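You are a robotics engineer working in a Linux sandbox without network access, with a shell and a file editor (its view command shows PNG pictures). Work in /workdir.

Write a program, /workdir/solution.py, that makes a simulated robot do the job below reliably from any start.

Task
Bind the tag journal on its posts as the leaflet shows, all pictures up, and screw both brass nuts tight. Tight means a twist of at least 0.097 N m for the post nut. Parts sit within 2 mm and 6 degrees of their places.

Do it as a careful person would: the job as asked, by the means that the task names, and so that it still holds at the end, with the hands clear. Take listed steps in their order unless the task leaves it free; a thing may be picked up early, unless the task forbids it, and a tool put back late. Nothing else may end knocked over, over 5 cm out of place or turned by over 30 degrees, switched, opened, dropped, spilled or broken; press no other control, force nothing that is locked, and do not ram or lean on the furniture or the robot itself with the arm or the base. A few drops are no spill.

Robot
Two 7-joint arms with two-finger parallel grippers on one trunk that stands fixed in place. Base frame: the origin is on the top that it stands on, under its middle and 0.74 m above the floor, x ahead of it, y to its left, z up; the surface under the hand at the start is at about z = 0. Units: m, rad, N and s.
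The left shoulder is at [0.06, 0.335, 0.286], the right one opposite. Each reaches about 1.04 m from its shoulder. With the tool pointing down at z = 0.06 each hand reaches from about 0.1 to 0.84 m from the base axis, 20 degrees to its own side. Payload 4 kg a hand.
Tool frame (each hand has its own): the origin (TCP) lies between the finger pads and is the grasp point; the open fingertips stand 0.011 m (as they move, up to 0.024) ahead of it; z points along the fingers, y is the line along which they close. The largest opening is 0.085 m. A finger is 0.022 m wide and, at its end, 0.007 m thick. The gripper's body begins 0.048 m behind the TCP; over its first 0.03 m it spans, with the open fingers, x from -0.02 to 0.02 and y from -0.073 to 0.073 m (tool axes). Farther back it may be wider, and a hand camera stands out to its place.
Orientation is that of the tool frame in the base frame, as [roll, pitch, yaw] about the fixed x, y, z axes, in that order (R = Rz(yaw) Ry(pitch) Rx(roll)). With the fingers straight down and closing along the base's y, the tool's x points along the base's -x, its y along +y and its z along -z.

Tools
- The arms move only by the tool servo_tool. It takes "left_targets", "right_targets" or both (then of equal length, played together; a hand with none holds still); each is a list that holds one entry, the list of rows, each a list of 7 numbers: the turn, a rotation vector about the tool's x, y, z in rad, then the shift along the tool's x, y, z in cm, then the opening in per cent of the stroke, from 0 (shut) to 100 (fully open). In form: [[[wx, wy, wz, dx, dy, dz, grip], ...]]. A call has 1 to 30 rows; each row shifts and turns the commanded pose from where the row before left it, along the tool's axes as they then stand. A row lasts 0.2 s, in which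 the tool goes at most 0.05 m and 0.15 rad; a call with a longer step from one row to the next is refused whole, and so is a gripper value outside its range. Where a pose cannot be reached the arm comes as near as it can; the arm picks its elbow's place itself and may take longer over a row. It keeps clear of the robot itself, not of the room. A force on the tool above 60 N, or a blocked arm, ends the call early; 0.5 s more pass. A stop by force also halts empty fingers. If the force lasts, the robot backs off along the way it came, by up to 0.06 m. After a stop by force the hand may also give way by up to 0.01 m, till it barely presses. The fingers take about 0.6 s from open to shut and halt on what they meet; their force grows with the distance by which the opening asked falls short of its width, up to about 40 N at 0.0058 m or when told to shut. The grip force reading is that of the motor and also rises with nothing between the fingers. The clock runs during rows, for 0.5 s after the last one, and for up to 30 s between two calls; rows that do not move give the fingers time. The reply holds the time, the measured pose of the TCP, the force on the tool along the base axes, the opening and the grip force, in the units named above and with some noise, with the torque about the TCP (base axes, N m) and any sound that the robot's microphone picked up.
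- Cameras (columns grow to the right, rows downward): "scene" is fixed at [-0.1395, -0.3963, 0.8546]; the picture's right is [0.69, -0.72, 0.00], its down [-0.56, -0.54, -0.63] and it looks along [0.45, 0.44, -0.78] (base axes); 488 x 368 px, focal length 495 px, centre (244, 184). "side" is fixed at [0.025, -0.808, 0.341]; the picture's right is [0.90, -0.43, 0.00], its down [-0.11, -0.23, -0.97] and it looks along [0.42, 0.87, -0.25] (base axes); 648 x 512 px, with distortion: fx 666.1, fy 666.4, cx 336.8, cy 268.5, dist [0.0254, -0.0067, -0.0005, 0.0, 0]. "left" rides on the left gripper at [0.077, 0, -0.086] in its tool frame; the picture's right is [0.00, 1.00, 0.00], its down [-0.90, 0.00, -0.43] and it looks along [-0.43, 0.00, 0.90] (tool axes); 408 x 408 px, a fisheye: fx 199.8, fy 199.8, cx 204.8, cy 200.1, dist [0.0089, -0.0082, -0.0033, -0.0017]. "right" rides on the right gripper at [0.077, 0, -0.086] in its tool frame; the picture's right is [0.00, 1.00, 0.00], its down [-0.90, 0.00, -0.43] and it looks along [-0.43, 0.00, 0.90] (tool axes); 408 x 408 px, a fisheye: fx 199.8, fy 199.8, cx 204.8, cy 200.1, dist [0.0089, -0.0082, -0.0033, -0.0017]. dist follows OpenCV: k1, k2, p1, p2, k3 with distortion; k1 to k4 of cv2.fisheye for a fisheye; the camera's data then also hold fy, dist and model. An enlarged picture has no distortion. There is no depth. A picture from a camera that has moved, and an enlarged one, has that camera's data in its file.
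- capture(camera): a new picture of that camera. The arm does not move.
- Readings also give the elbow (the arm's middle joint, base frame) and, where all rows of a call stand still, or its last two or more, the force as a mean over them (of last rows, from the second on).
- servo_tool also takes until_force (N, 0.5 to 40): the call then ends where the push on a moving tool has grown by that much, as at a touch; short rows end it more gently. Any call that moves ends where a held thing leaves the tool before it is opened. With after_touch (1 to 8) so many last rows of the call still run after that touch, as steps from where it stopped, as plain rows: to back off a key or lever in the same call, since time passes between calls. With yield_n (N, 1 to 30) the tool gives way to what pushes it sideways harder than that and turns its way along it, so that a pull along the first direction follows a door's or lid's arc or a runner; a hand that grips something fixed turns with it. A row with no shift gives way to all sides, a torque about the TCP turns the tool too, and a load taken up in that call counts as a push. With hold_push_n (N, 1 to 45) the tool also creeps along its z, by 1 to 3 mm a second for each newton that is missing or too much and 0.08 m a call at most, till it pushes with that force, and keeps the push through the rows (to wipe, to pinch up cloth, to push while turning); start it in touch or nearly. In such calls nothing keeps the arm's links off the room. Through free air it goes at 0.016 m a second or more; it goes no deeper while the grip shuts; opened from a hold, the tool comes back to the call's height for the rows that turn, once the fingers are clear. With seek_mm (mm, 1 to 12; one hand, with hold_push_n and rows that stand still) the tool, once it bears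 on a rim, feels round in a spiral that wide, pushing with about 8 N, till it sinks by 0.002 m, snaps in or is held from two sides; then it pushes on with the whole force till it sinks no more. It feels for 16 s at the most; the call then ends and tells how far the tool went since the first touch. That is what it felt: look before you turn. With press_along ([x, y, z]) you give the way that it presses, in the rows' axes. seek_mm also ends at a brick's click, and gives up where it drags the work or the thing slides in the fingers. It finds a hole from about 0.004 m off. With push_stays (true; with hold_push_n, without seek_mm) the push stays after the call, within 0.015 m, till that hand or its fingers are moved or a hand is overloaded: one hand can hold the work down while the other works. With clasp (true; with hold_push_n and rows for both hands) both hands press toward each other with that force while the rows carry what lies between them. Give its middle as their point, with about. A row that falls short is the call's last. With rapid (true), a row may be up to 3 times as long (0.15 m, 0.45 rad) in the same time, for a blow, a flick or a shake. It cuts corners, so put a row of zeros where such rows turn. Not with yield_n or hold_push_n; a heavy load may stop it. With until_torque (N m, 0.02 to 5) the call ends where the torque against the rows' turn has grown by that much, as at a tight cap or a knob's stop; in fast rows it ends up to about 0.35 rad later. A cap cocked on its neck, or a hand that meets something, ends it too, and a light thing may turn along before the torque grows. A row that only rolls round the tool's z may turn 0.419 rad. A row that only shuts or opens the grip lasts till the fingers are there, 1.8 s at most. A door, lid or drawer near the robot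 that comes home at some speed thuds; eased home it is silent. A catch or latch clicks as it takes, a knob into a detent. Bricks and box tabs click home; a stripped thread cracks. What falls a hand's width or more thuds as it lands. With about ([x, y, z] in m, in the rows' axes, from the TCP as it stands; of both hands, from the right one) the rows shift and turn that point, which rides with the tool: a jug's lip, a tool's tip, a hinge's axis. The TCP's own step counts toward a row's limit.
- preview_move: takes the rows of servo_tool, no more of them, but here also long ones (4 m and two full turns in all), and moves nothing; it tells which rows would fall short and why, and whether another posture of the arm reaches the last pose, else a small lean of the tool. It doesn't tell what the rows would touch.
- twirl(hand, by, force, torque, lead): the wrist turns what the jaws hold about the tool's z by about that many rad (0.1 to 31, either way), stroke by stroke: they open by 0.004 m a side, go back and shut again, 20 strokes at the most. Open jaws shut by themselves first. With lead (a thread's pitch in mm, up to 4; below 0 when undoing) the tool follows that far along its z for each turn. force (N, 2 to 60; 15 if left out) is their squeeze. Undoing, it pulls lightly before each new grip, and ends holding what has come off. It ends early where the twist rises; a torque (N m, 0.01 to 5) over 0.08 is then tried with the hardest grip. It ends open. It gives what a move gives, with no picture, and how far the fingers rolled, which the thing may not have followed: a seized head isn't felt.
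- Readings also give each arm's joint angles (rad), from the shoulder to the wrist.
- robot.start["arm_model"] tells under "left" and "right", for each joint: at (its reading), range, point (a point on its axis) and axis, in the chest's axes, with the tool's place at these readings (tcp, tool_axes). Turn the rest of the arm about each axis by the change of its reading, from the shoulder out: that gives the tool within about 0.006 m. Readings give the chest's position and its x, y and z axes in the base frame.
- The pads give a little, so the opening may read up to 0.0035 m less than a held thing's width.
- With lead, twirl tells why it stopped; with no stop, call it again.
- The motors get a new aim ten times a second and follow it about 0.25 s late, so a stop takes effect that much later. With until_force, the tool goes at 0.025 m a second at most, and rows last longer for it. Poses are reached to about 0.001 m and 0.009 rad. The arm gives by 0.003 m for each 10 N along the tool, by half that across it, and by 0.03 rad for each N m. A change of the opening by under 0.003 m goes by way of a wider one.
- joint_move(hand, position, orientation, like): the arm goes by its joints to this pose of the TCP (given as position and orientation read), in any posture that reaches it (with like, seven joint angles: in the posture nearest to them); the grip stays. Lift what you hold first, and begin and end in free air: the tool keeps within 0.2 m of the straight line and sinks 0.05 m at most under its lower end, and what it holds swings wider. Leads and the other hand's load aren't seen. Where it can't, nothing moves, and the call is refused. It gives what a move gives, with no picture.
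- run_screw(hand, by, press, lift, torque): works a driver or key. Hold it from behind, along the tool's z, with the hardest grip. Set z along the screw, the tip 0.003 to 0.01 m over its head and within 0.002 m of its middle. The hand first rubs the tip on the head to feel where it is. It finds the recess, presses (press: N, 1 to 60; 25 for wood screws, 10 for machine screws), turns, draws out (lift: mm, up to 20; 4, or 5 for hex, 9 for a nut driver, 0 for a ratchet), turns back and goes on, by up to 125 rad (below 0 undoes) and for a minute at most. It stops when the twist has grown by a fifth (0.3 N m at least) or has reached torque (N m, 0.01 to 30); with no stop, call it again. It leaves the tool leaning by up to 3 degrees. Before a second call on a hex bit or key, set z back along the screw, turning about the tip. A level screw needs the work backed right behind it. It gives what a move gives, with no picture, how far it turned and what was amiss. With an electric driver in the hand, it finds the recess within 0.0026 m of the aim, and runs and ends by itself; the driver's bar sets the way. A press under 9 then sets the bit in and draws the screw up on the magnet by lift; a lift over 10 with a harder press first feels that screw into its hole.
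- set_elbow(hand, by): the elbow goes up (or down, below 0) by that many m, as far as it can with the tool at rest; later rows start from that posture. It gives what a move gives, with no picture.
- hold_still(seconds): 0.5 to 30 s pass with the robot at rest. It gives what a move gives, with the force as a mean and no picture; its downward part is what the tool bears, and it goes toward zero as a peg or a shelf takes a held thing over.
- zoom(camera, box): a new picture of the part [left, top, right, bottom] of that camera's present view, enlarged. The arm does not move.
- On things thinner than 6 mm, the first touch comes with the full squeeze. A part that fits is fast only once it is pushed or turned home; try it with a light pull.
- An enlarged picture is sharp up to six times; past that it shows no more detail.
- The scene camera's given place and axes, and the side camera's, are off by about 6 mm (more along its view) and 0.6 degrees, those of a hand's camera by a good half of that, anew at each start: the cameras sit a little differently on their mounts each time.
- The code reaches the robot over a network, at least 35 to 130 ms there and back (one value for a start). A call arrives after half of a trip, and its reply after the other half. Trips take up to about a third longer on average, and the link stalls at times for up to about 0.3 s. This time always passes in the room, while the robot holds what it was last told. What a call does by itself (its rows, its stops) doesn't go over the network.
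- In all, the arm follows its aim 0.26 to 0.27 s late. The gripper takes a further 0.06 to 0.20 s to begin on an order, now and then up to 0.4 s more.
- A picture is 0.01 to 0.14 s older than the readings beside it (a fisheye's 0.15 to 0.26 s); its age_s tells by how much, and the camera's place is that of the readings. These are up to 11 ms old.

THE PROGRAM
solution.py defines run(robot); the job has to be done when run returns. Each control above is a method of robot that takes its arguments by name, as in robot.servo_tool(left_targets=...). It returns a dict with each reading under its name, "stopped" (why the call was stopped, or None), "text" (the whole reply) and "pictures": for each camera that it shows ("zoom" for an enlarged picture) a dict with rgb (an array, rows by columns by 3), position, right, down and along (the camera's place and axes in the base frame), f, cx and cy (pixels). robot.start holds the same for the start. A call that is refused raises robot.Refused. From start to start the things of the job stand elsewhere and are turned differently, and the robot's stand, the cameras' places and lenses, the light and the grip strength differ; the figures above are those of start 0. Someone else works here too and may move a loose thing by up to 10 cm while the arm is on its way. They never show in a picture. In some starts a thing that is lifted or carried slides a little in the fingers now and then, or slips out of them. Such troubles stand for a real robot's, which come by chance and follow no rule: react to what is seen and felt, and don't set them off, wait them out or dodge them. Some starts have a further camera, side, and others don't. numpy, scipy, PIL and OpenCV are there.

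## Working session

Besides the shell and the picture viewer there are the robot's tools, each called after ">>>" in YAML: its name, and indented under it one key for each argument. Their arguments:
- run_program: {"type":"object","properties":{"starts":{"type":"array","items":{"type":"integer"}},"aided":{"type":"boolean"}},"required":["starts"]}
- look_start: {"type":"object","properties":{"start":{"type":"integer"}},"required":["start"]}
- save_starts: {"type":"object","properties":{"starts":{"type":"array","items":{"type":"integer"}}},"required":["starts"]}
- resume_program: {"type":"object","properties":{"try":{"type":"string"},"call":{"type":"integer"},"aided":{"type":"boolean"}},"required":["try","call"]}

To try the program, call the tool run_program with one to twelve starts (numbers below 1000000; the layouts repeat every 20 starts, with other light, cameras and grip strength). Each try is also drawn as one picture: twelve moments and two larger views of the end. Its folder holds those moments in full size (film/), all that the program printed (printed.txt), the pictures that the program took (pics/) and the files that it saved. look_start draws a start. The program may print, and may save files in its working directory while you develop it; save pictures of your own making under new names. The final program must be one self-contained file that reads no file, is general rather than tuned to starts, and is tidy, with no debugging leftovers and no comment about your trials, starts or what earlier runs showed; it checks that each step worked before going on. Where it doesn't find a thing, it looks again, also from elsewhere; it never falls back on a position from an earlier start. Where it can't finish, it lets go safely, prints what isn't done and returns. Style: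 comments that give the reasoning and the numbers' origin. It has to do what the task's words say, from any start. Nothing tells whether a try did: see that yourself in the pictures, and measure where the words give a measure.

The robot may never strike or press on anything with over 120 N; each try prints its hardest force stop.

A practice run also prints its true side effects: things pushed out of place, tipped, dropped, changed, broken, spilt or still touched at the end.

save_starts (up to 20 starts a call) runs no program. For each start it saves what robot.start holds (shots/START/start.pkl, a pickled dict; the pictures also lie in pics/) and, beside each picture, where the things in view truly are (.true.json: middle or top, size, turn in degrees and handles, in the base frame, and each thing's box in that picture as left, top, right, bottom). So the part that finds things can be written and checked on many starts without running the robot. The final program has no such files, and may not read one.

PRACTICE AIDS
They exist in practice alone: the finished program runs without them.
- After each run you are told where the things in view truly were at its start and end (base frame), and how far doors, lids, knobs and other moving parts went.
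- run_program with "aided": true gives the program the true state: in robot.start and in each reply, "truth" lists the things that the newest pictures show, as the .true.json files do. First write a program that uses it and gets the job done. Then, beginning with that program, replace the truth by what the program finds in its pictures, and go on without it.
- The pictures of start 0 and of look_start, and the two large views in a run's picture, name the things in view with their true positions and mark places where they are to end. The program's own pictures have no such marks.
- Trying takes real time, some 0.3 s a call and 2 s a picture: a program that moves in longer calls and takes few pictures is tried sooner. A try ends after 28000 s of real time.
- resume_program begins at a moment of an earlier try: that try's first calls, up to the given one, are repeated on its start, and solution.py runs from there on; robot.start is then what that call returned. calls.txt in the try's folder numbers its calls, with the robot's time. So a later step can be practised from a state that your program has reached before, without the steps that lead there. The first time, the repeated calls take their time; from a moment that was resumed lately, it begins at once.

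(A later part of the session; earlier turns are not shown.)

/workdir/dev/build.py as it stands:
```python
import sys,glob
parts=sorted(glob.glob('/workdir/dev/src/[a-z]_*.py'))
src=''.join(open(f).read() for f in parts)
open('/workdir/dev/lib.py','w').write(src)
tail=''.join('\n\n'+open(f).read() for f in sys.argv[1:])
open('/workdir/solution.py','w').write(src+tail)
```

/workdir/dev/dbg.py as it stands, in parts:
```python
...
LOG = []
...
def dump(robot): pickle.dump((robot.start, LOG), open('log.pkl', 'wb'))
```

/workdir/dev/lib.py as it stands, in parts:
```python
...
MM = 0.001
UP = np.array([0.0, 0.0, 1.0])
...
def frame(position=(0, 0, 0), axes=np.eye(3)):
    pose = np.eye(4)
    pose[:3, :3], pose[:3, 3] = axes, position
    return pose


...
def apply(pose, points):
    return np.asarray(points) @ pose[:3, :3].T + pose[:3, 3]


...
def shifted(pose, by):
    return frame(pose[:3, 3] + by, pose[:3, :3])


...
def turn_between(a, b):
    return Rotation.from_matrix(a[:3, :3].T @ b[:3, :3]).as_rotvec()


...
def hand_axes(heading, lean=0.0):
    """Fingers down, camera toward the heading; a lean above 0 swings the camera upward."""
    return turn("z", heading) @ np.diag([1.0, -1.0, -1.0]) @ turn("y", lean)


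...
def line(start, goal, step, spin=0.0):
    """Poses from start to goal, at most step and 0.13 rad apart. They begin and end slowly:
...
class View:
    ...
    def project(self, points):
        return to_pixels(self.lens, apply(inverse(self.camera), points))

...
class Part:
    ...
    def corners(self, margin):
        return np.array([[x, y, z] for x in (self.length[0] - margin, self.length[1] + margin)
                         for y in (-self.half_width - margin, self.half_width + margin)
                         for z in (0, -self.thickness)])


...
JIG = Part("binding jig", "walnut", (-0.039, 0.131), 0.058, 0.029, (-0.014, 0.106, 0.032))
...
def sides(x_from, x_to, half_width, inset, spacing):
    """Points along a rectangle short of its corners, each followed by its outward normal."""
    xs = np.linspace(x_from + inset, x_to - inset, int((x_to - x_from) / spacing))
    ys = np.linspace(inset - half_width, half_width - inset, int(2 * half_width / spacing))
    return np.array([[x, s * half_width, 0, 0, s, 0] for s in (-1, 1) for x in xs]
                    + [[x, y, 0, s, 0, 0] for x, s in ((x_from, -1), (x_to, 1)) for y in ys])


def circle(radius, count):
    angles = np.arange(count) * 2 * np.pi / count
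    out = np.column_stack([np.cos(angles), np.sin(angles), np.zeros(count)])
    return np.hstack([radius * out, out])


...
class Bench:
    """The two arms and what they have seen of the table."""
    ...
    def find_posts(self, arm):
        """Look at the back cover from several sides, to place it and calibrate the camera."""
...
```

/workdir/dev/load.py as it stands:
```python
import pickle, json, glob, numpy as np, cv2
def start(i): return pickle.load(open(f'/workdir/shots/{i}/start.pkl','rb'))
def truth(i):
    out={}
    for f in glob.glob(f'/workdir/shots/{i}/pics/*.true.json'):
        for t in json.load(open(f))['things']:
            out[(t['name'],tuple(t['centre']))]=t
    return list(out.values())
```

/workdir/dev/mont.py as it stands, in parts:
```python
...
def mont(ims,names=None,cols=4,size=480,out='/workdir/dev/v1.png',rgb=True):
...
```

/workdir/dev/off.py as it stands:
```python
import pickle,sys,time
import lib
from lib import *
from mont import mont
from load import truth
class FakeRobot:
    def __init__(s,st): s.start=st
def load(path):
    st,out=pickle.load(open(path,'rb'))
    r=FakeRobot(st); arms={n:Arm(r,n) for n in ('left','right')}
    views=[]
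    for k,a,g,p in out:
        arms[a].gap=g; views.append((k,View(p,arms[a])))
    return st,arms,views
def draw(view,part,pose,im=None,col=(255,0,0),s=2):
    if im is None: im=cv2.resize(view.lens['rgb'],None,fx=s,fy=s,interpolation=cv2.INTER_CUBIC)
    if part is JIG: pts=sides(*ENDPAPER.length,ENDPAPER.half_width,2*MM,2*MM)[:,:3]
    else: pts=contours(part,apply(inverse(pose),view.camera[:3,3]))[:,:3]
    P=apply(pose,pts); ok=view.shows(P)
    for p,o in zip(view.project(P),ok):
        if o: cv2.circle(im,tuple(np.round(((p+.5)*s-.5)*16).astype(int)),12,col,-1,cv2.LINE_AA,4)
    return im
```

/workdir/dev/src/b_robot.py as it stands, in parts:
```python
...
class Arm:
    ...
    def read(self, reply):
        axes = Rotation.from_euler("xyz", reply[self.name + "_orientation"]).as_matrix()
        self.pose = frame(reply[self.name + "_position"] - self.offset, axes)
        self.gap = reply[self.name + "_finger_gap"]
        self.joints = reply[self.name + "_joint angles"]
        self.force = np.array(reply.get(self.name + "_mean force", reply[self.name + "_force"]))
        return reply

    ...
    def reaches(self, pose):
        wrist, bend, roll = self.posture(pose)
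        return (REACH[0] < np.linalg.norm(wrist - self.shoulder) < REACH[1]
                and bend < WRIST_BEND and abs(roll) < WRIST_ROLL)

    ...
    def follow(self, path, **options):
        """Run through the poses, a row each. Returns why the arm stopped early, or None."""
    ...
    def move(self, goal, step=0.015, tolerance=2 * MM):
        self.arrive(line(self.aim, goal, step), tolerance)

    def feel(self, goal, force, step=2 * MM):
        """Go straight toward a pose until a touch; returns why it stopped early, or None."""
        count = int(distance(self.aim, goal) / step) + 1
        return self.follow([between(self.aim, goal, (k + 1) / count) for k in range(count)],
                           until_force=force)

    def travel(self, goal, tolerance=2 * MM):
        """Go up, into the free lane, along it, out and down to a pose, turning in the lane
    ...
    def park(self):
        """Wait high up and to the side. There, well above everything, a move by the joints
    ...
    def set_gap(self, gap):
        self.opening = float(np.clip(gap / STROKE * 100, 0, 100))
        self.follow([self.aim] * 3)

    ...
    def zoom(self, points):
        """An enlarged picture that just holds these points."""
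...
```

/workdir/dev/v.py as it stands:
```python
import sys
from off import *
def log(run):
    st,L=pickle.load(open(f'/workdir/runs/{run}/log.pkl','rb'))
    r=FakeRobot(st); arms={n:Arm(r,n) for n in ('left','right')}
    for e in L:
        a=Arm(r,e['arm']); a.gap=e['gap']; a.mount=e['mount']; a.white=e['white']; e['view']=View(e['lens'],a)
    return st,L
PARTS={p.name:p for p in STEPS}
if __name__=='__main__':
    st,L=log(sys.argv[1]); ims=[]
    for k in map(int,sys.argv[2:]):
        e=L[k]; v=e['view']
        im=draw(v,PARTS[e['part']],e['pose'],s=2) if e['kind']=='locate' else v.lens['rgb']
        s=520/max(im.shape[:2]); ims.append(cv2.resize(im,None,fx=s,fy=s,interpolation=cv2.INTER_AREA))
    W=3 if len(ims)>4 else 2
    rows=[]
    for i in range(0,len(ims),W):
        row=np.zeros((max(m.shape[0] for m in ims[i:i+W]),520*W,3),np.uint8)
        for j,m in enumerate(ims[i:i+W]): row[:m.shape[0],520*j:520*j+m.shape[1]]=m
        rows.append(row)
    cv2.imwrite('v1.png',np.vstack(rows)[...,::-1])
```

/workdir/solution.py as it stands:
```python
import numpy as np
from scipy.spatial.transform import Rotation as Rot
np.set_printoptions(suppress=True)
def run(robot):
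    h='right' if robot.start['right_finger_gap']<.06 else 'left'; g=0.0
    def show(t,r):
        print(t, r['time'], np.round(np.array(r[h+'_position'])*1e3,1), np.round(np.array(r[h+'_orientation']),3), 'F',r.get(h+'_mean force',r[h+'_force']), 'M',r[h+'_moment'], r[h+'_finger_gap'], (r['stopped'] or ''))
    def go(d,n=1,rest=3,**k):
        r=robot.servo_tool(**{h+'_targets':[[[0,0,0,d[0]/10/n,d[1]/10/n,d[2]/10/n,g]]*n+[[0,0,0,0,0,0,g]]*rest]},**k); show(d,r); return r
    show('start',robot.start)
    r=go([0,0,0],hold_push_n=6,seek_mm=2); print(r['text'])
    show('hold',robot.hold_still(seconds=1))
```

>>> resume_program:
  try: "013_start0"
  call: 76

```text
start 0: the program ran to its end; ended at 201 s after 2 calls; force stops 0; side effects: tj spacer is still touched; picture: runs/015_start0/film.png
truly, at the start (base frame, m): page block middle [0.268, 0.195, 0.019], turned -89.0 degrees; spacer strip middle [0.268, -0.15, 0.018], turned -90.0 degrees; page block middle [0.388, 0.342, 0.019], turned -89.0 degrees; spacer strip middle [0.268, -0.196, 0.018], turned -90.0 degrees; page block middle [0.264, 0.338, 0.019], turned -89.0 degrees; spacer strip middle [0.268, -0.242, 0.018], turned -90.0 degrees; page block middle [0.392, 0.198, 0.019], turned -89.0 degrees; spacer strip middle [0.267, -0.288, 0.018], turned -90.0 degrees; front cover middle [0.39, -0.197, 0.018], turned -90.0 degrees; leather strip middle [0.267, -0.334, 0.018], turned -90.0 degrees; post nut middle [0.104, -0.124, 0.007], turned -103.0 degrees; post nut middle [0.211, -0.244, 0.015], turned 148.0 degrees; leaflet middle [0.599, 0.039, 0.133], turned -91.0 degrees; spacer board middle [0.328, -0.242, 0.008], turned -90.0 degrees; back cover middle [0.295, -0.005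, 0.048], turned -90.0 degrees; page board middle [0.328, 0.269, 0.008], turned -89.0 degrees
truly, at the end (base frame, m): page block middle [0.294, -0.01, 0.032], turned -90.0 degrees; spacer strip middle [0.293, 0.04, 0.036], turned -90.0 degrees; page block middle [0.388, 0.342, 0.019], turned -89.0 degrees; spacer strip middle [0.268, -0.196, 0.018], turned -90.0 degrees; page block middle [0.264, 0.338, 0.019], turned -89.0 degrees; spacer strip middle [0.268, -0.242, 0.018], turned -90.0 degrees; page block middle [0.392, 0.198, 0.019], turned -89.0 degrees; spacer strip middle [0.267, -0.288, 0.018], turned -90.0 degrees; front cover middle [0.39, -0.197, 0.018], turned -90.0 degrees; leather strip middle [0.267, -0.334, 0.018], turned -90.0 degrees; post nut middle [0.104, -0.124, 0.007], turned -103.0 degrees; post nut middle [0.211, -0.244, 0.015], turned 148.0 degrees; back cover middle [0.294, -0.006, 0.047], turned -90.0 degrees; binding jig middle [0.294, -0.006, 0.014], turned -90.0 degrees; page board middle [0.328, 0.269, 0.008], turned -89.0 degrees; spacer board middle [0.328, -0.242, 0.008], turned -90.0 degrees
start 190.7 [293.4  41.4  83.9] [-3.14   0.012 -0.003] F [1.5, 0.0, 1.2] M [-0.02, -0.08, -0.01] 0.0139 
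[0, 0, 0] 199.1 [293.1  40.   57.2] [ 3.133  0.011 -0.005] F [0.83, -0.51, 4.15] M [0.0, -0.02, 0.01] 0.0139 stopped in row 4 (right hand): it sank and bears again, or is held from two sides; the commanded pose is now the measured one
time: 199.1
left_position: [0.3788, 0.4803, 0.3417]
left_orientation: [3.14, -0.002, -0.002]
left_force: [0.6, -0.5, 0.0]
left_mean force: [0.02, 0.0, -0.02]
left_moment: [-0.03, -0.01, 0.0]
left_finger_gap: 0.0853
left_finger_force: 0.0
left_joint angles: [-0.25, 0.098, 0.22, 1.646, -0.024, 1.4, 0.475]
left_elbow: [0.0994, 0.3443, 0.7028]
right_position: [0.2931, 0.04, 0.0572]
right_orientation: [3.133, 0.011, -0.005]
right_force: [0.1, -0.6, 0.9]
right_mean force: [0.83, -0.51, 4.15]
right_moment: [0.0, -0.02, 0.01]
right_finger_gap: 0.0139
right_finger_force: 40.1
right_joint angles: [0.991, 0.653, -0.017, 1.855, 0.01, 0.646, -1.018]
right_elbow: [0.2086, -0.1182, 0.6194]
right joints allow a turn about the tool's z of: [2.967, -5.061]
the right tool went since the first touch: [-0.0006, -0.0017, -0.0259]
chest position: [-0.0001, 0.0002, 0.2859]
chest axes: [[1.0, 0.0, 0.0], [0.0, 1.0, 0.0], [0.0, 0.0, 1.0]]
stopped in row 4 (right hand): it sank and bears again, or is held from two sides; the commanded pose is now the measured one
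hold 200.7 [293.2  40.1  57.2] [ 3.133  0.011 -0.005] F [0.09, 0.02, 0.45] M [-0.01, 0.02, -0.02] 0.0139
```

>>> resume_program:
  try: "013_start0"
  call: 101

```text
start 0: the program ran to its end; ended at 257 s after 2 calls; force stops 0; side effects: none; picture: runs/016_start0/film.png
truly, at the start (base frame, m): page block middle [0.268, 0.195, 0.019], turned -89.0 degrees; spacer strip middle [0.268, -0.15, 0.018], turned -90.0 degrees; page block middle [0.388, 0.342, 0.019], turned -89.0 degrees; spacer strip middle [0.268, -0.196, 0.018], turned -90.0 degrees; page block middle [0.264, 0.338, 0.019], turned -89.0 degrees; spacer strip middle [0.268, -0.242, 0.018], turned -90.0 degrees; page block middle [0.392, 0.198, 0.019], turned -89.0 degrees; spacer strip middle [0.267, -0.288, 0.018], turned -90.0 degrees; front cover middle [0.39, -0.197, 0.018], turned -90.0 degrees; leather strip middle [0.267, -0.334, 0.018], turned -90.0 degrees; post nut middle [0.104, -0.124, 0.007], turned -103.0 degrees; post nut middle [0.211, -0.244, 0.015], turned 148.0 degrees; leaflet middle [0.599, 0.039, 0.133], turned -91.0 degrees; spacer board middle [0.328, -0.242, 0.008], turned -90.0 degrees; back cover middle [0.295, -0.005, 0.048], turned -90.0 degrees; page board middle [0.328, 0.269, 0.008], turned -89.0 degrees
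truly, at the end (base frame, m): page block middle [0.294, -0.008, 0.032], turned -90.0 degrees; spacer strip middle [0.294, 0.042, 0.035], turned -90.0 degrees; page block middle [0.392, 0.376, 0.019], turned -92.0 degrees; spacer strip middle [0.268, -0.196, 0.018], turned -90.0 degrees; page block middle [0.264, 0.338, 0.019], turned -89.0 degrees; spacer strip middle [0.268, -0.242, 0.018], turned -90.0 degrees; page block middle [0.392, 0.198, 0.019], turned -89.0 degrees; spacer strip middle [0.267, -0.288, 0.018], turned -90.0 degrees; front cover middle [0.39, -0.197, 0.018], turned -90.0 degrees; leather strip middle [0.267, -0.334, 0.018], turned -90.0 degrees; post nut middle [0.104, -0.124, 0.007], turned -103.0 degrees; post nut middle [0.211, -0.244, 0.015], turned 148.0 degrees; page board middle [0.328, 0.269, 0.008], turned -89.0 degrees; spacer board middle [0.328, -0.242, 0.008], turned -90.0 degrees; leaflet middle [0.599, 0.039, 0.133], turned -91.0 degrees; back cover middle [0.295, -0.004, 0.048], turned -90.0 degrees
start 242.5 [ 380.2 -480.   339.4] [-3.14   0.003 -0.002] F [0.0, 0.7, -0.5] M [-0.04, -0.01, -0.01] 0.0244 
[0, 0, 0] 255.5 [ 380.3 -480.1  259.6] [-3.14   0.003 -0.002] F [0.02, -0.05, -0.13] M [-0.02, -0.03, 0.01] 0.0 
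time: 255.5
left_position: [0.3869, 0.3791, 0.095]
left_orientation: [-3.141, -0.073, -1.548]
left_force: [-0.5, 0.0, 0.2]
left_mean force: [0.0, -0.02, -0.07]
left_moment: [-0.01, 0.0, 0.01]
left_finger_gap: 0.0001
left_finger_force: 29.4
left_joint angles: [-0.344, 0.422, -0.161, 2.171, -0.012, 0.565, 1.756]
left_elbow: [0.2183, 0.3918, 0.6683]
right_position: [0.3803, -0.4801, 0.2596]
right_orientation: [-3.14, 0.003, -0.002]
right_force: [-0.1, -0.2, 0.2]
right_mean force: [0.02, -0.05, -0.13]
right_moment: [-0.02, -0.03, 0.01]
right_finger_gap: 0.0
right_finger_force: 32.2
right_joint angles: [-0.429, 0.164, 0.016, 1.84, -0.003, 1.141, 0.443]
right_elbow: [0.1227, -0.3604, 0.7018]
right joints allow a turn about the tool's z of: [3.665, -2.618]
chest position: [-0.0001, 0.0002, 0.2859]
chest axes: [[1.0, 0.0, 0.0], [0.0, 1.0, 0.0], [0.0, 0.0, 1.0]]
hold 257.0 [ 380.3 -480.1  259.6] [-3.14   0.003 -0.002] F [0.04, 0.22, 0.12] M [-0.01, -0.01, 0.01] 0.0
```

```bash
cd /workdir; ls runs/016_start0 runs/016_start0/film; sed -n '84,104p' runs/016_start0/calls.txt | awk '{printf "%s:%s:%s  ", $1,$2,$4} END {print ""}'
```

```text
runs/016_start0:
calls.txt
film
film.png
printed.txt
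solution.py

runs/016_start0/film:
00_188s.png
01_198s.png
02_198s.png
03_209s.png
04_209s.png
05_222s.png
06_222s.png
07_234s.png
08_234s.png
09_255s.png
10_255s.png
11_257s.png
84:208.6:servo_tool  85:209.3:servo_tool  86:211.4:joint_move  87:217.4:servo_tool  88:217.4:zoom  89:219.6:servo_tool  90:222.2:servo_tool  91:223.9:servo_tool  92:226.1:servo_tool  93:227.9:servo_tool  94:230.0:servo_tool  95:232.8:servo_tool  96:233.9:servo_tool  97:234.0:zoom  98:236.2:servo_tool  99:237.9:servo_tool  100:239.7:servo_tool  101:242.5:servo_tool  102:255.5:servo_tool  103:257.0:hold_still  
```

View /workdir/runs/016_start0/film.png

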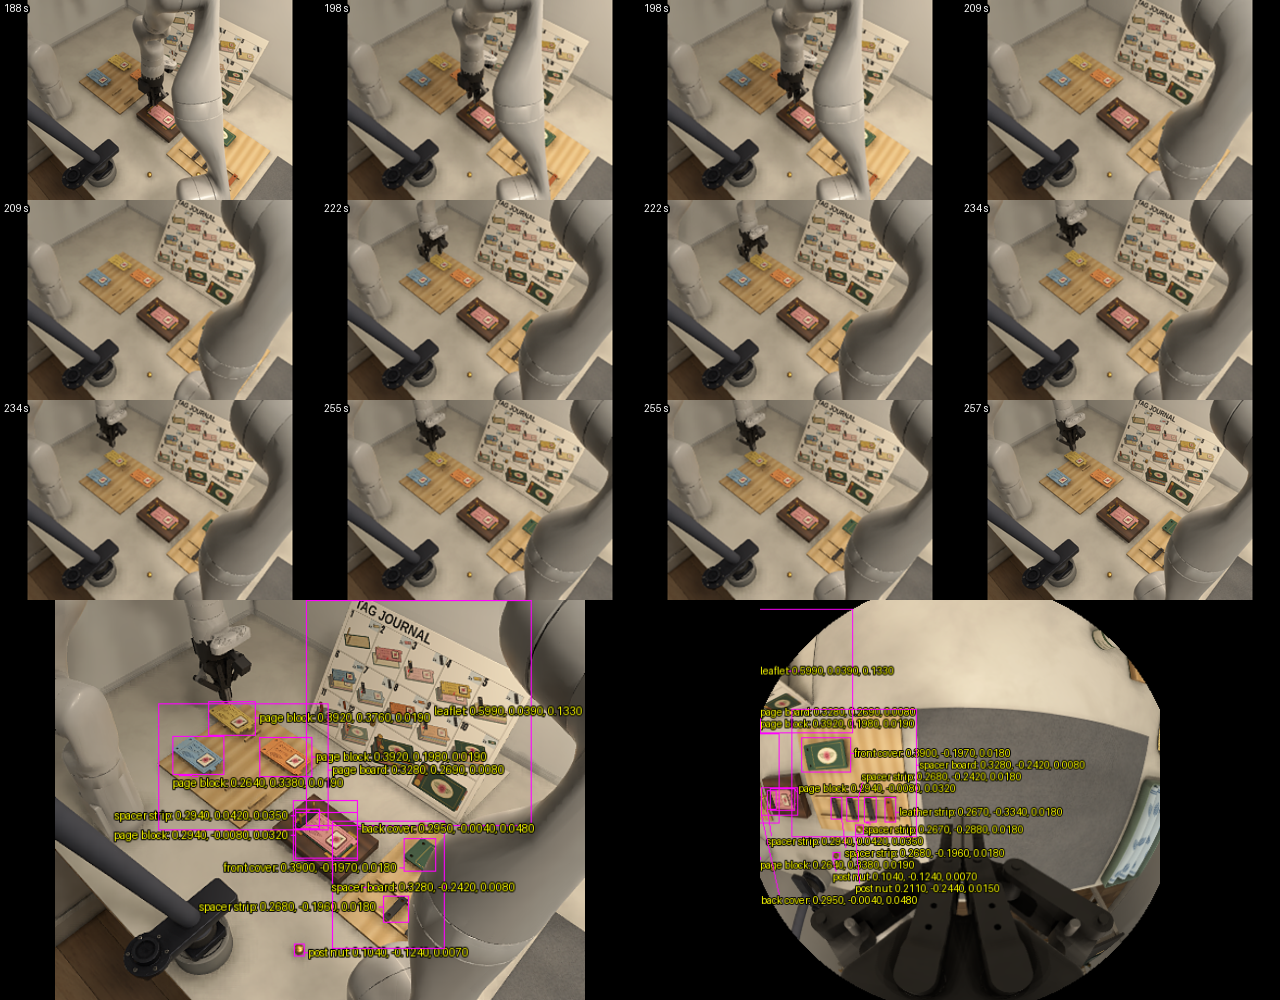

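```bash
cd /workdir/dev; cat > t_arm.py <<'E'
np.set_printoptions(suppress=True,linewidth=200)
def run(robot):
    b=Bench(robot); a=b.arms[1]
    b.arms[0].park()
    def show(t):
        print(f'{t:22s}', np.round((a.pose-a.aim)[:3,3]*1e3,1), np.round(a.aim[:3,:3]@turn_between(a.aim,a.pose)*1e3,0), a.force)
    def hold(n=1,s=.5):
        for i in range(n): a.read(robot.hold_still(seconds=s)); show(f'  hold {s}')
    for p,hd in (([.268,-.243,.118],0),([.387,.379,.118],-np.pi/2)):
        a.travel(frame(p,hand_axes(hd)),tolerance=1); show('travel'); hold(2); hold(1,3)
        a.follow(line(a.aim,shifted(a.aim,-UP*.045),.025)); show('down 45'); hold(3); hold(1,3)
        a.feel(shifted(a.aim,-UP*.012),3); show('feel 12'); hold(2)
        a.follow(line(a.aim,shifted(a.aim,UP*.0005),.015)+[shifted(a.aim,UP*.0005)]*3); show('up .5'); hold(2)
        a.set_gap(0.02); show('gap'); a.set_gap(.04); show('gap')
        for d in ([0,0,-.3],[0,0,-.3],[0,0,-.3],[0,0,.3],[0,0,.3],[0,0,.3],[.3,0,0],[.3,0,0],[.3,0,0],[-.3,0,0],[-.3,0,0],[-.3,0,0],[0,.3,0],[0,.3,0],[0,.3,0],[0,-.3,0],[0,-.3,0],[0,-.3,0]):
            a.follow([shifted(a.aim,np.array(d)*MM)]*3); show(str(d))
E
python3 build.py t_arm.py
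```

```text
(no output)
```

>>> run_program:
  starts: [0]

```text
start 0: the program ran to its end; ended at 126 s after 75 calls; force stops 0; side effects: none; picture: runs/017_start0/film.png
truly, at the start (base frame, m): page block middle [0.268, 0.195, 0.019], turned -89.0 degrees; spacer strip middle [0.268, -0.15, 0.018], turned -90.0 degrees; page block middle [0.388, 0.342, 0.019], turned -89.0 degrees; spacer strip middle [0.268, -0.196, 0.018], turned -90.0 degrees; page block middle [0.264, 0.338, 0.019], turned -89.0 degrees; spacer strip middle [0.268, -0.242, 0.018], turned -90.0 degrees; page block middle [0.392, 0.198, 0.019], turned -89.0 degrees; spacer strip middle [0.267, -0.288, 0.018], turned -90.0 degrees; front cover middle [0.39, -0.197, 0.018], turned -90.0 degrees; leather strip middle [0.267, -0.334, 0.018], turned -90.0 degrees; post nut middle [0.104, -0.124, 0.007], turned -103.0 degrees; post nut middle [0.211, -0.244, 0.015], turned 148.0 degrees; leaflet middle [0.599, 0.039, 0.133], turned -91.0 degrees; spacer board middle [0.328, -0.242, 0.008], turned -90.0 degrees; back cover middle [0.295, -0.005, 0.048], turned -90.0 degrees; page board middle [0.328, 0.269, 0.008], turned -89.0 degrees
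truly, at the end (base frame, m): page block middle [0.268, 0.195, 0.019], turned -89.0 degrees; spacer strip middle [0.268, -0.15, 0.018], turned -90.0 degrees; page block middle [0.388, 0.342, 0.019], turned -89.0 degrees; spacer strip middle [0.268, -0.196, 0.018], turned -90.0 degrees; page block middle [0.264, 0.338, 0.019], turned -89.0 degrees; spacer strip middle [0.268, -0.242, 0.018], turned -90.0 degrees; page block middle [0.392, 0.198, 0.019], turned -89.0 degrees; spacer strip middle [0.267, -0.288, 0.018], turned -90.0 degrees; front cover middle [0.39, -0.197, 0.018], turned -90.0 degrees; leather strip middle [0.267, -0.334, 0.018], turned -90.0 degrees; post nut middle [0.104, -0.124, 0.007], turned -103.0 degrees; post nut middle [0.211, -0.244, 0.015], turned 148.0 degrees; page board middle [0.328, 0.269, 0.008], turned -89.0 degrees; back cover middle [0.295, -0.005, 0.048], turned -90.0 degrees; leaflet middle [0.599, 0.039, 0.133], turned -91.0 degrees; binding jig middle [0.295, -0.005, 0.014], turned -90.0 degrees
.04 -0.13  0.08]
  hold 0.5             [ 0.1 -0.7  0.6] [-0.  6.  5.] [-0.13 -0.2   0.19]
  hold 0.5             [ 0.1 -0.7  0.5] [-0.  6.  4.] [-0.13 -0.29 -0.13]
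  hold 3               [ 0.1 -0.7  0.5] [-0.  6.  4.] [0.   0.03 0.02]
down 45                [-0.9 -0.   0.4] [-0.  6.  4.] [-0.1  0.   0.3]
  hold 0.5             [-0.7  0.1  0.8] [-0.  4.  4.] [-0.14 -0.22 -0.2 ]
  hold 0.5             [-0.7  0.1  0.7] [-0.  6.  4.] [-0.04 -0.02 -0.03]
  hold 0.5             [-0.7  0.1  0.8] [-0.  6.  4.] [-0.32 -0.25  0.03]
  hold 3               [-0.7  0.1  0.8] [-0.  6.  4.] [ 0.02  0.02 -0.13]
feel 12                [-0.7 -0.6 -0.1] [-0.  6.  5.] [-0.3 -0.2  0.6]
  hold 0.5             [-0.5 -0.6  0.3] [-0.  4.  5.] [-0.21  0.03 -0.36]
  hold 0.5             [-0.5 -0.6  0.2] [-0.  6.  5.] [ 0.09 -0.16  0.1 ]
up .5                  [0.  0.3 0.9] [-0.  6.  5.] [-0.12  0.34 -0.26]
  hold 0.5             [0.  0.3 0.9] [-0.  6.  5.] [ 0.05 -0.39  0.13]
  hold 0.5             [0.  0.3 0.9] [-0.  6.  4.] [-0.28  0.3  -0.22]
gap                    [0.  0.3 0.8] [-0.  6.  5.] [0.12 0.18 0.05]
gap                    [0.  0.3 0.8] [-0.  6.  5.] [-0.1   0.08 -0.04]
[0, 0, -0.3]           [0.  0.3 1.1] [-0.  6.  5.] [-0.25  0.24 -0.03]
[0, 0, -0.3]           [0.  0.3 1.4] [-0.  6.  5.] [ 0.04 -0.07  0.05]
[0, 0, -0.3]           [ 0.9 -0.5  0.4] [-0.  6.  5.] [-0.04  0.01  0.19]
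[0, 0, 0.3]            [ 0.9 -0.5  0.1] [-0.  6.  5.] [-0.08 -0.07 -0.57]
[0, 0, 0.3]            [-0.6 -0.4  0.8] [-0.  6.  5.] [ 0.14  0.23 -0.21]
[0, 0, 0.3]            [-0.6 -0.4  0.5] [-0.  6.  5.] [-0.24 -0.06  0.34]
[0.3, 0, 0]            [-0.9 -0.4  0.5] [-0.  6.  5.] [-0.4   0.12  0.46]
[0.3, 0, 0]            [-1.2 -0.4  0.5] [-0.  6.  5.] [ 0.08  0.05 -0.19]
[0.3, 0, 0]            [ 0.  -0.4  0.6] [-0.  6.  5.] [ 0.1   0.07 -0.02]
[-0.3, 0, 0]           [ 0.4 -0.4  0.7] [-0.  6.  5.] [-0.27 -0.22  0.2 ]
[-0.3, 0, 0]           [ 0.7 -0.4  0.7] [-0.  6.  5.] [-0.26  0.02 -0.01]
[-0.3, 0, 0]           [ 0.3 -1.3  0.8] [-0.  6.  5.] [ 0.15 -0.06 -0.05]
[0, 0.3, 0]            [-0.4 -0.8 -0.6] [-0.  6.  5.] [ 0.14  0.44 -0.02]
[0, 0.3, 0]            [-0.3 -1.1 -0.5] [-0.  6.  5.] [-0.35  0.17  0.13]
[0, 0.3, 0]            [ 0.2 -0.7  0.5] [-0.  6.  5.] [ 0.34 -0.14 -0.14]
[0, -0.3, 0]           [ 0.2 -0.4  0.5] [-0.  6.  5.] [-0.22 -0.17  0.19]
[0, -0.3, 0]           [ 0.2 -0.1  0.5] [-0.  6.  5.] [ 0.14  0.42 -0.19]
[0, -0.3, 0]           [-0.3 -0.3  0.3] [-0.  6.  5.] [-0.05 -0.16 -0.3 ]
```

```bash
cd /workdir; cat $(ls -d runs/* | tail -1)/printed.txt | head -42
```

```text
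travel                 [-0.1 -0.3  0.6] [ 2. -0. -2.] [ 0.06 -0.16 -0.1 ]
  hold 0.5             [-0.1 -0.3  0.6] [ 2. -0. -2.] [ 0.08 -0.11  0.06]
  hold 0.5             [-0.1 -0.3  0.6] [ 2. -0. -2.] [ 0.3  -0.24  0.  ]
  hold 3               [-0.1 -0.3  0.6] [ 2. -0. -2.] [ 0.02 -0.09 -0.06]
down 45                [ 0.1 -0.5 -0.5] [ 4. -0. -2.] [-0.1 -0.4  0.6]
  hold 0.5             [ 0.3 -0.7  0.2] [ 2. -0. -2.] [-0.2   0.1   0.09]
  hold 0.5             [ 0.3 -0.6  0. ] [ 2. -0. -2.] [-0.44 -0.04  0.02]
  hold 0.5             [ 0.3 -0.6  0.1] [ 2. -0. -2.] [-0.06 -0.09  0.04]
  hold 3               [ 0.3 -0.6  0.1] [ 2. -0. -2.] [-0.13 -0.03  0.01]
feel 12                [ 0.2 -0.7 -0.5] [ 2. -0. -2.] [-0.6  0.6  0.1]
  hold 0.5             [ 0.3 -0.8  0. ] [ 2. -0. -2.] [-0.03  0.37 -0.04]
  hold 0.5             [ 0.3 -0.8 -0.1] [ 2. -0. -2.] [-0.23 -0.15 -0.02]
up .5                  [-0.4  0.2  0.4] [ 2. -0. -2.] [ 0.07 -0.42  0.17]
  hold 0.5             [-0.4  0.1  0.5] [ 2. -0. -2.] [ 0.03  0.   -0.18]
  hold 0.5             [-0.4  0.1  0.5] [ 2. -0. -2.] [-0.22 -0.24  0.19]
gap                    [-0.4  0.1  0.5] [ 2. -0. -2.] [-0.19  0.11  0.  ]
gap                    [-0.4  0.1  0.4] [ 2. -0. -2.] [-0.34 -0.23  0.15]
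[0, 0, -0.3]           [-0.4  0.1  0.7] [ 2. -0. -2.] [ 0.25 -0.07 -0.14]
[0, 0, -0.3]           [ 0.3 -0.7  1. ] [ 2. -0. -2.] [-0.09 -0.17  0.12]
[0, 0, -0.3]           [ 0.3 -0.8  0.1] [ 2. -0. -2.] [-0.19  0.37  0.04]
[0, 0, 0.3]            [ 0.4 -0.7  0.8] [ 2. -0. -2.] [0.21 0.11 0.01]
[0, 0, 0.3]            [ 0.4 -0.6  0.4] [ 2. -0. -2.] [ 0.01 -0.25  0.1 ]
[0, 0, 0.3]            [ 0.4 -0.6  0.1] [ 2. -0. -2.] [ 0.04 -0.27  0.08]
[0.3, 0, 0]            [ 0.1 -0.6  0.1] [ 2. -0. -2.] [-0.27  0.03 -0.04]
[0.3, 0, 0]            [-0.2 -0.6  0.1] [ 2. -0. -2.] [ 0.17 -0.03  0.06]
[0.3, 0, 0]            [ 0.2 -0.2  0.3] [ 2. -0. -2.] [0.03 0.11 0.  ]
[-0.3, 0, 0]           [ 0.5 -0.1  0.2] [ 2. -0. -2.] [-0.18 -0.23 -0.31]
[-0.3, 0, 0]           [ 0.2 -0.7 -0.2] [ 2. -0. -2.] [0.1  0.06 0.04]
[-0.3, 0, 0]           [ 0.5 -0.8  0. ] [ 2. -0. -2.] [ 0.07 -0.32 -0.08]
[0, 0.3, 0]            [-0.5 -0.5  0.1] [ 2. -0. -2.] [ 0.05  0.25 -0.36]
[0, 0.3, 0]            [-0.5 -0.7 -0.1] [ 2. -0. -2.] [-0.2  -0.12  0.07]
[0, 0.3, 0]            [-0.6 -0.9  1.4] [ 2. -0. -2.] [ 0.01  0.53 -0.03]
[0, -0.3, 0]           [-0.6 -0.6  1.3] [ 2. -0. -2.] [-0.09 -0.14 -0.28]
[0, -0.3, 0]           [-0.6 -0.3  1.3] [ 2. -0. -2.] [ 0.09  0.35 -0.04]
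[0, -0.3, 0]           [ 0.3 -0.6 -0.1] [ 2. -0. -2.] [ 0.31 -0.13  0.09]
travel                 [ 0.1 -0.7  0.5] [-0.  6.  4.] [ 0.04 -0.13  0.08]
  hold 0.5             [ 0.1 -0.7  0.6] [-0.  6.  5.] [-0.13 -0.2   0.19]
  hold 0.5             [ 0.1 -0.7  0.5] [-0.  6.  4.] [-0.13 -0.29 -0.13]
  hold 3               [ 0.1 -0.7  0.5] [-0.  6.  4.] [0.   0.03 0.02]
down 45                [-0.9 -0.   0.4] [-0.  6.  4.] [-0.1  0.   0.3]
  hold 0.5             [-0.7  0.1  0.8] [-0.  4.  4.] [-0.14 -0.22 -0.2 ]
  hold 0.5             [-0.7  0.1  0.7] [-0.  6.  4.] [-0.04 -0.02 -0.03]
```

```bash
cd /workdir/dev; python3 - <<'E'
from load import *
for i in (0,3): print([t for t in truth(i) if t['name'] in('binding jig','back cover','post nut')])
E
cat > t_jig.py <<'E'
def run(robot):
    bench = Bench(robot)
    for arm in bench.arms: arm.move(frame([0.36, arm.aim[1, 3], 0.36], arm.aim[:3, :3]), 0.04)
    for arm in sorted(bench.arms, key=lambda arm: -arm.side * arm.aim[1, 3]): arm.park()
    arm=bench.arms[0]; bench.find_posts(arm); J=arm.jig
    for hd,lean,off in ((np.pi/2,0,(0,0,0)),(0,0,(0,0,0)),(0,0,(-.06,-.05,0)),(0,-.3,(0.0,-.05,0)),(np.pi/2,.5,(0,-.2,-.03)),(0,.6,(-.1,-.04,0.0))):
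        p=frame(J[:3,3]*[1,1,0]+[0,0,.118]+np.array(off),hand_axes(hd,lean))
        if not arm.reaches(p): print('no',hd,lean); continue
        arm.travel(p); v=arm.zoom(apply(J,JIG.corners(.008)))
        LOG.append(dict(kind='jig', arm=v.arm.name, gap=v.gap, lens=v.lens, mount=v.arm.mount.copy(), white=v.arm.white, pose=J))
    dump(robot)
E
python3 build.py dbg.py t_jig.py
```

```text
[{'name': 'post nut', 'centre': [0.104, -0.124, 0.007], 'size': [0.015, 0.015, 0.014], 'yaw': -103.0, 'tilt': 0, 'foot_top_z': [0.0, 0.014], 'box': [68, 1, 86, 17]}, {'name': 'post nut', 'centre': [0.211, -0.244, 0.015], 'size': [0.015, 0.015, 0.014], 'yaw': 148.0, 'tilt': 0, 'foot_top_z': [0.008, 0.022], 'box': [23, 61, 36, 76]}, {'name': 'back cover', 'centre': [0.295, -0.005, 0.048], 'size': [0.114, 0.058, 0.043], 'yaw': -90.0, 'tilt': 0, 'foot_top_z': [0.026, 0.069], 'box': [81, 51, 159, 101]}]
[{'name': 'post nut', 'centre': [0.412, 0.251, 0.007], 'size': [0.015, 0.015, 0.014], 'yaw': -124.0, 'tilt': 0, 'foot_top_z': [0.0, 0.014], 'box': [87, 160, 94, 167]}, {'name': 'post nut', 'centre': [0.327, -0.227, 0.01], 'size': [0.015, 0.015, 0.014], 'yaw': -11.0, 'tilt': 0, 'foot_top_z': [0.003, 0.017], 'box': [-10, 150, -5, 157]}, {'name': 'back cover', 'centre': [0.245, 0.195, 0.048], 'size': [0.114, 0.058, 0.043], 'yaw': -90.0, 'tilt': 0, 'foot_top_z': [0.026, 0.069], 'box': [39, 81, 86, 119]}]
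```

>>> run_program:
  starts: [5]

```text
start 5: the program ran to its end; ended at 92 s after 32 calls; force stops 0; side effects: none; picture: runs/018_start5/film.png
truly, at the start (base frame, m): page block middle [0.262, 0.275, 0.019], turned -91.0 degrees; spacer strip middle [0.27, -0.068, 0.018], turned -90.0 degrees; page block middle [0.389, 0.417, 0.019], turned -91.0 degrees; spacer strip middle [0.27, -0.114, 0.018], turned -90.0 degrees; page block middle [0.265, 0.419, 0.019], turned -91.0 degrees; spacer strip middle [0.27, -0.16, 0.018], turned -90.0 degrees; page block middle [0.386, 0.273, 0.019], turned -91.0 degrees; spacer strip middle [0.27, -0.206, 0.018], turned -90.0 degrees; front cover middle [0.392, -0.115, 0.018], turned -90.0 degrees; leather strip middle [0.27, -0.252, 0.018], turned -90.0 degrees; post nut middle [0.192, -0.258, 0.007], turned -97.0 degrees; post nut middle [0.359, -0.247, 0.015], turned 157.0 degrees; spacer board middle [0.33, -0.16, 0.008], turned -90.0 degrees; leaflet middle [0.596, 0.163, 0.133], turned -90.0 degrees; back cover middle [0.295, 0.095, 0.048], turned -90.0 degrees; page board middle [0.326, 0.346, 0.008], turned -91.0 degrees
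truly, at the end (base frame, m): page block middle [0.262, 0.275, 0.019], turned -91.0 degrees; spacer strip middle [0.27, -0.068, 0.018], turned -90.0 degrees; page block middle [0.389, 0.417, 0.019], turned -91.0 degrees; spacer strip middle [0.27, -0.114, 0.018], turned -90.0 degrees; page block middle [0.265, 0.419, 0.019], turned -91.0 degrees; spacer strip middle [0.27, -0.16, 0.018], turned -90.0 degrees; page block middle [0.386, 0.273, 0.019], turned -91.0 degrees; spacer strip middle [0.27, -0.206, 0.018], turned -90.0 degrees; front cover middle [0.392, -0.115, 0.018], turned -90.0 degrees; leather strip middle [0.27, -0.252, 0.018], turned -90.0 degrees; post nut middle [0.192, -0.258, 0.007], turned -97.0 degrees; post nut middle [0.359, -0.247, 0.015], turned 157.0 degrees; back cover middle [0.295, 0.095, 0.048], turned -90.0 degrees; binding jig middle [0.295, 0.095, 0.014], turned -90.0 degrees; page board middle [0.326, 0.346, 0.008], turned -91.0 degrees; spacer board middle [0.33, -0.16, 0.008], turned -90.0 degrees
calibrate right 5 0.96 [1.1, -2.8, -6.3, 4.8, -13.7, 6.3] [293.9, 48.8, 29.7] rpy [0.0, 0.0, 89.1]
```

```bash
cd /workdir/dev; R=$(basename $(ls -d ../runs/* | tail -1)); cat > o13.py <<E
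from v import *
st,L=log('$R'); ims=[]
for e in L:
    v=e['view']; im=cv2.resize(v.lens['rgb'],None,fx=2,fy=2,interpolation=cv2.INTER_CUBIC)
    for z,c in ((-.003,(255,0,0)),(-.029,(0,255,0))):
        P=apply(e['pose'],sides(*JIG.length,JIG.half_width,0,.008)[:,:3]+[0,0,z])
        for p in v.project(P): cv2.circle(im,tuple(np.round(((p+.5)*2-.5)*16).astype(int)),20,c,-1,cv2.LINE_AA,4)
    ims.append(im)
mont(ims,cols=3,size=560)
E
python3 o13.py
```

```text
(no output)
```

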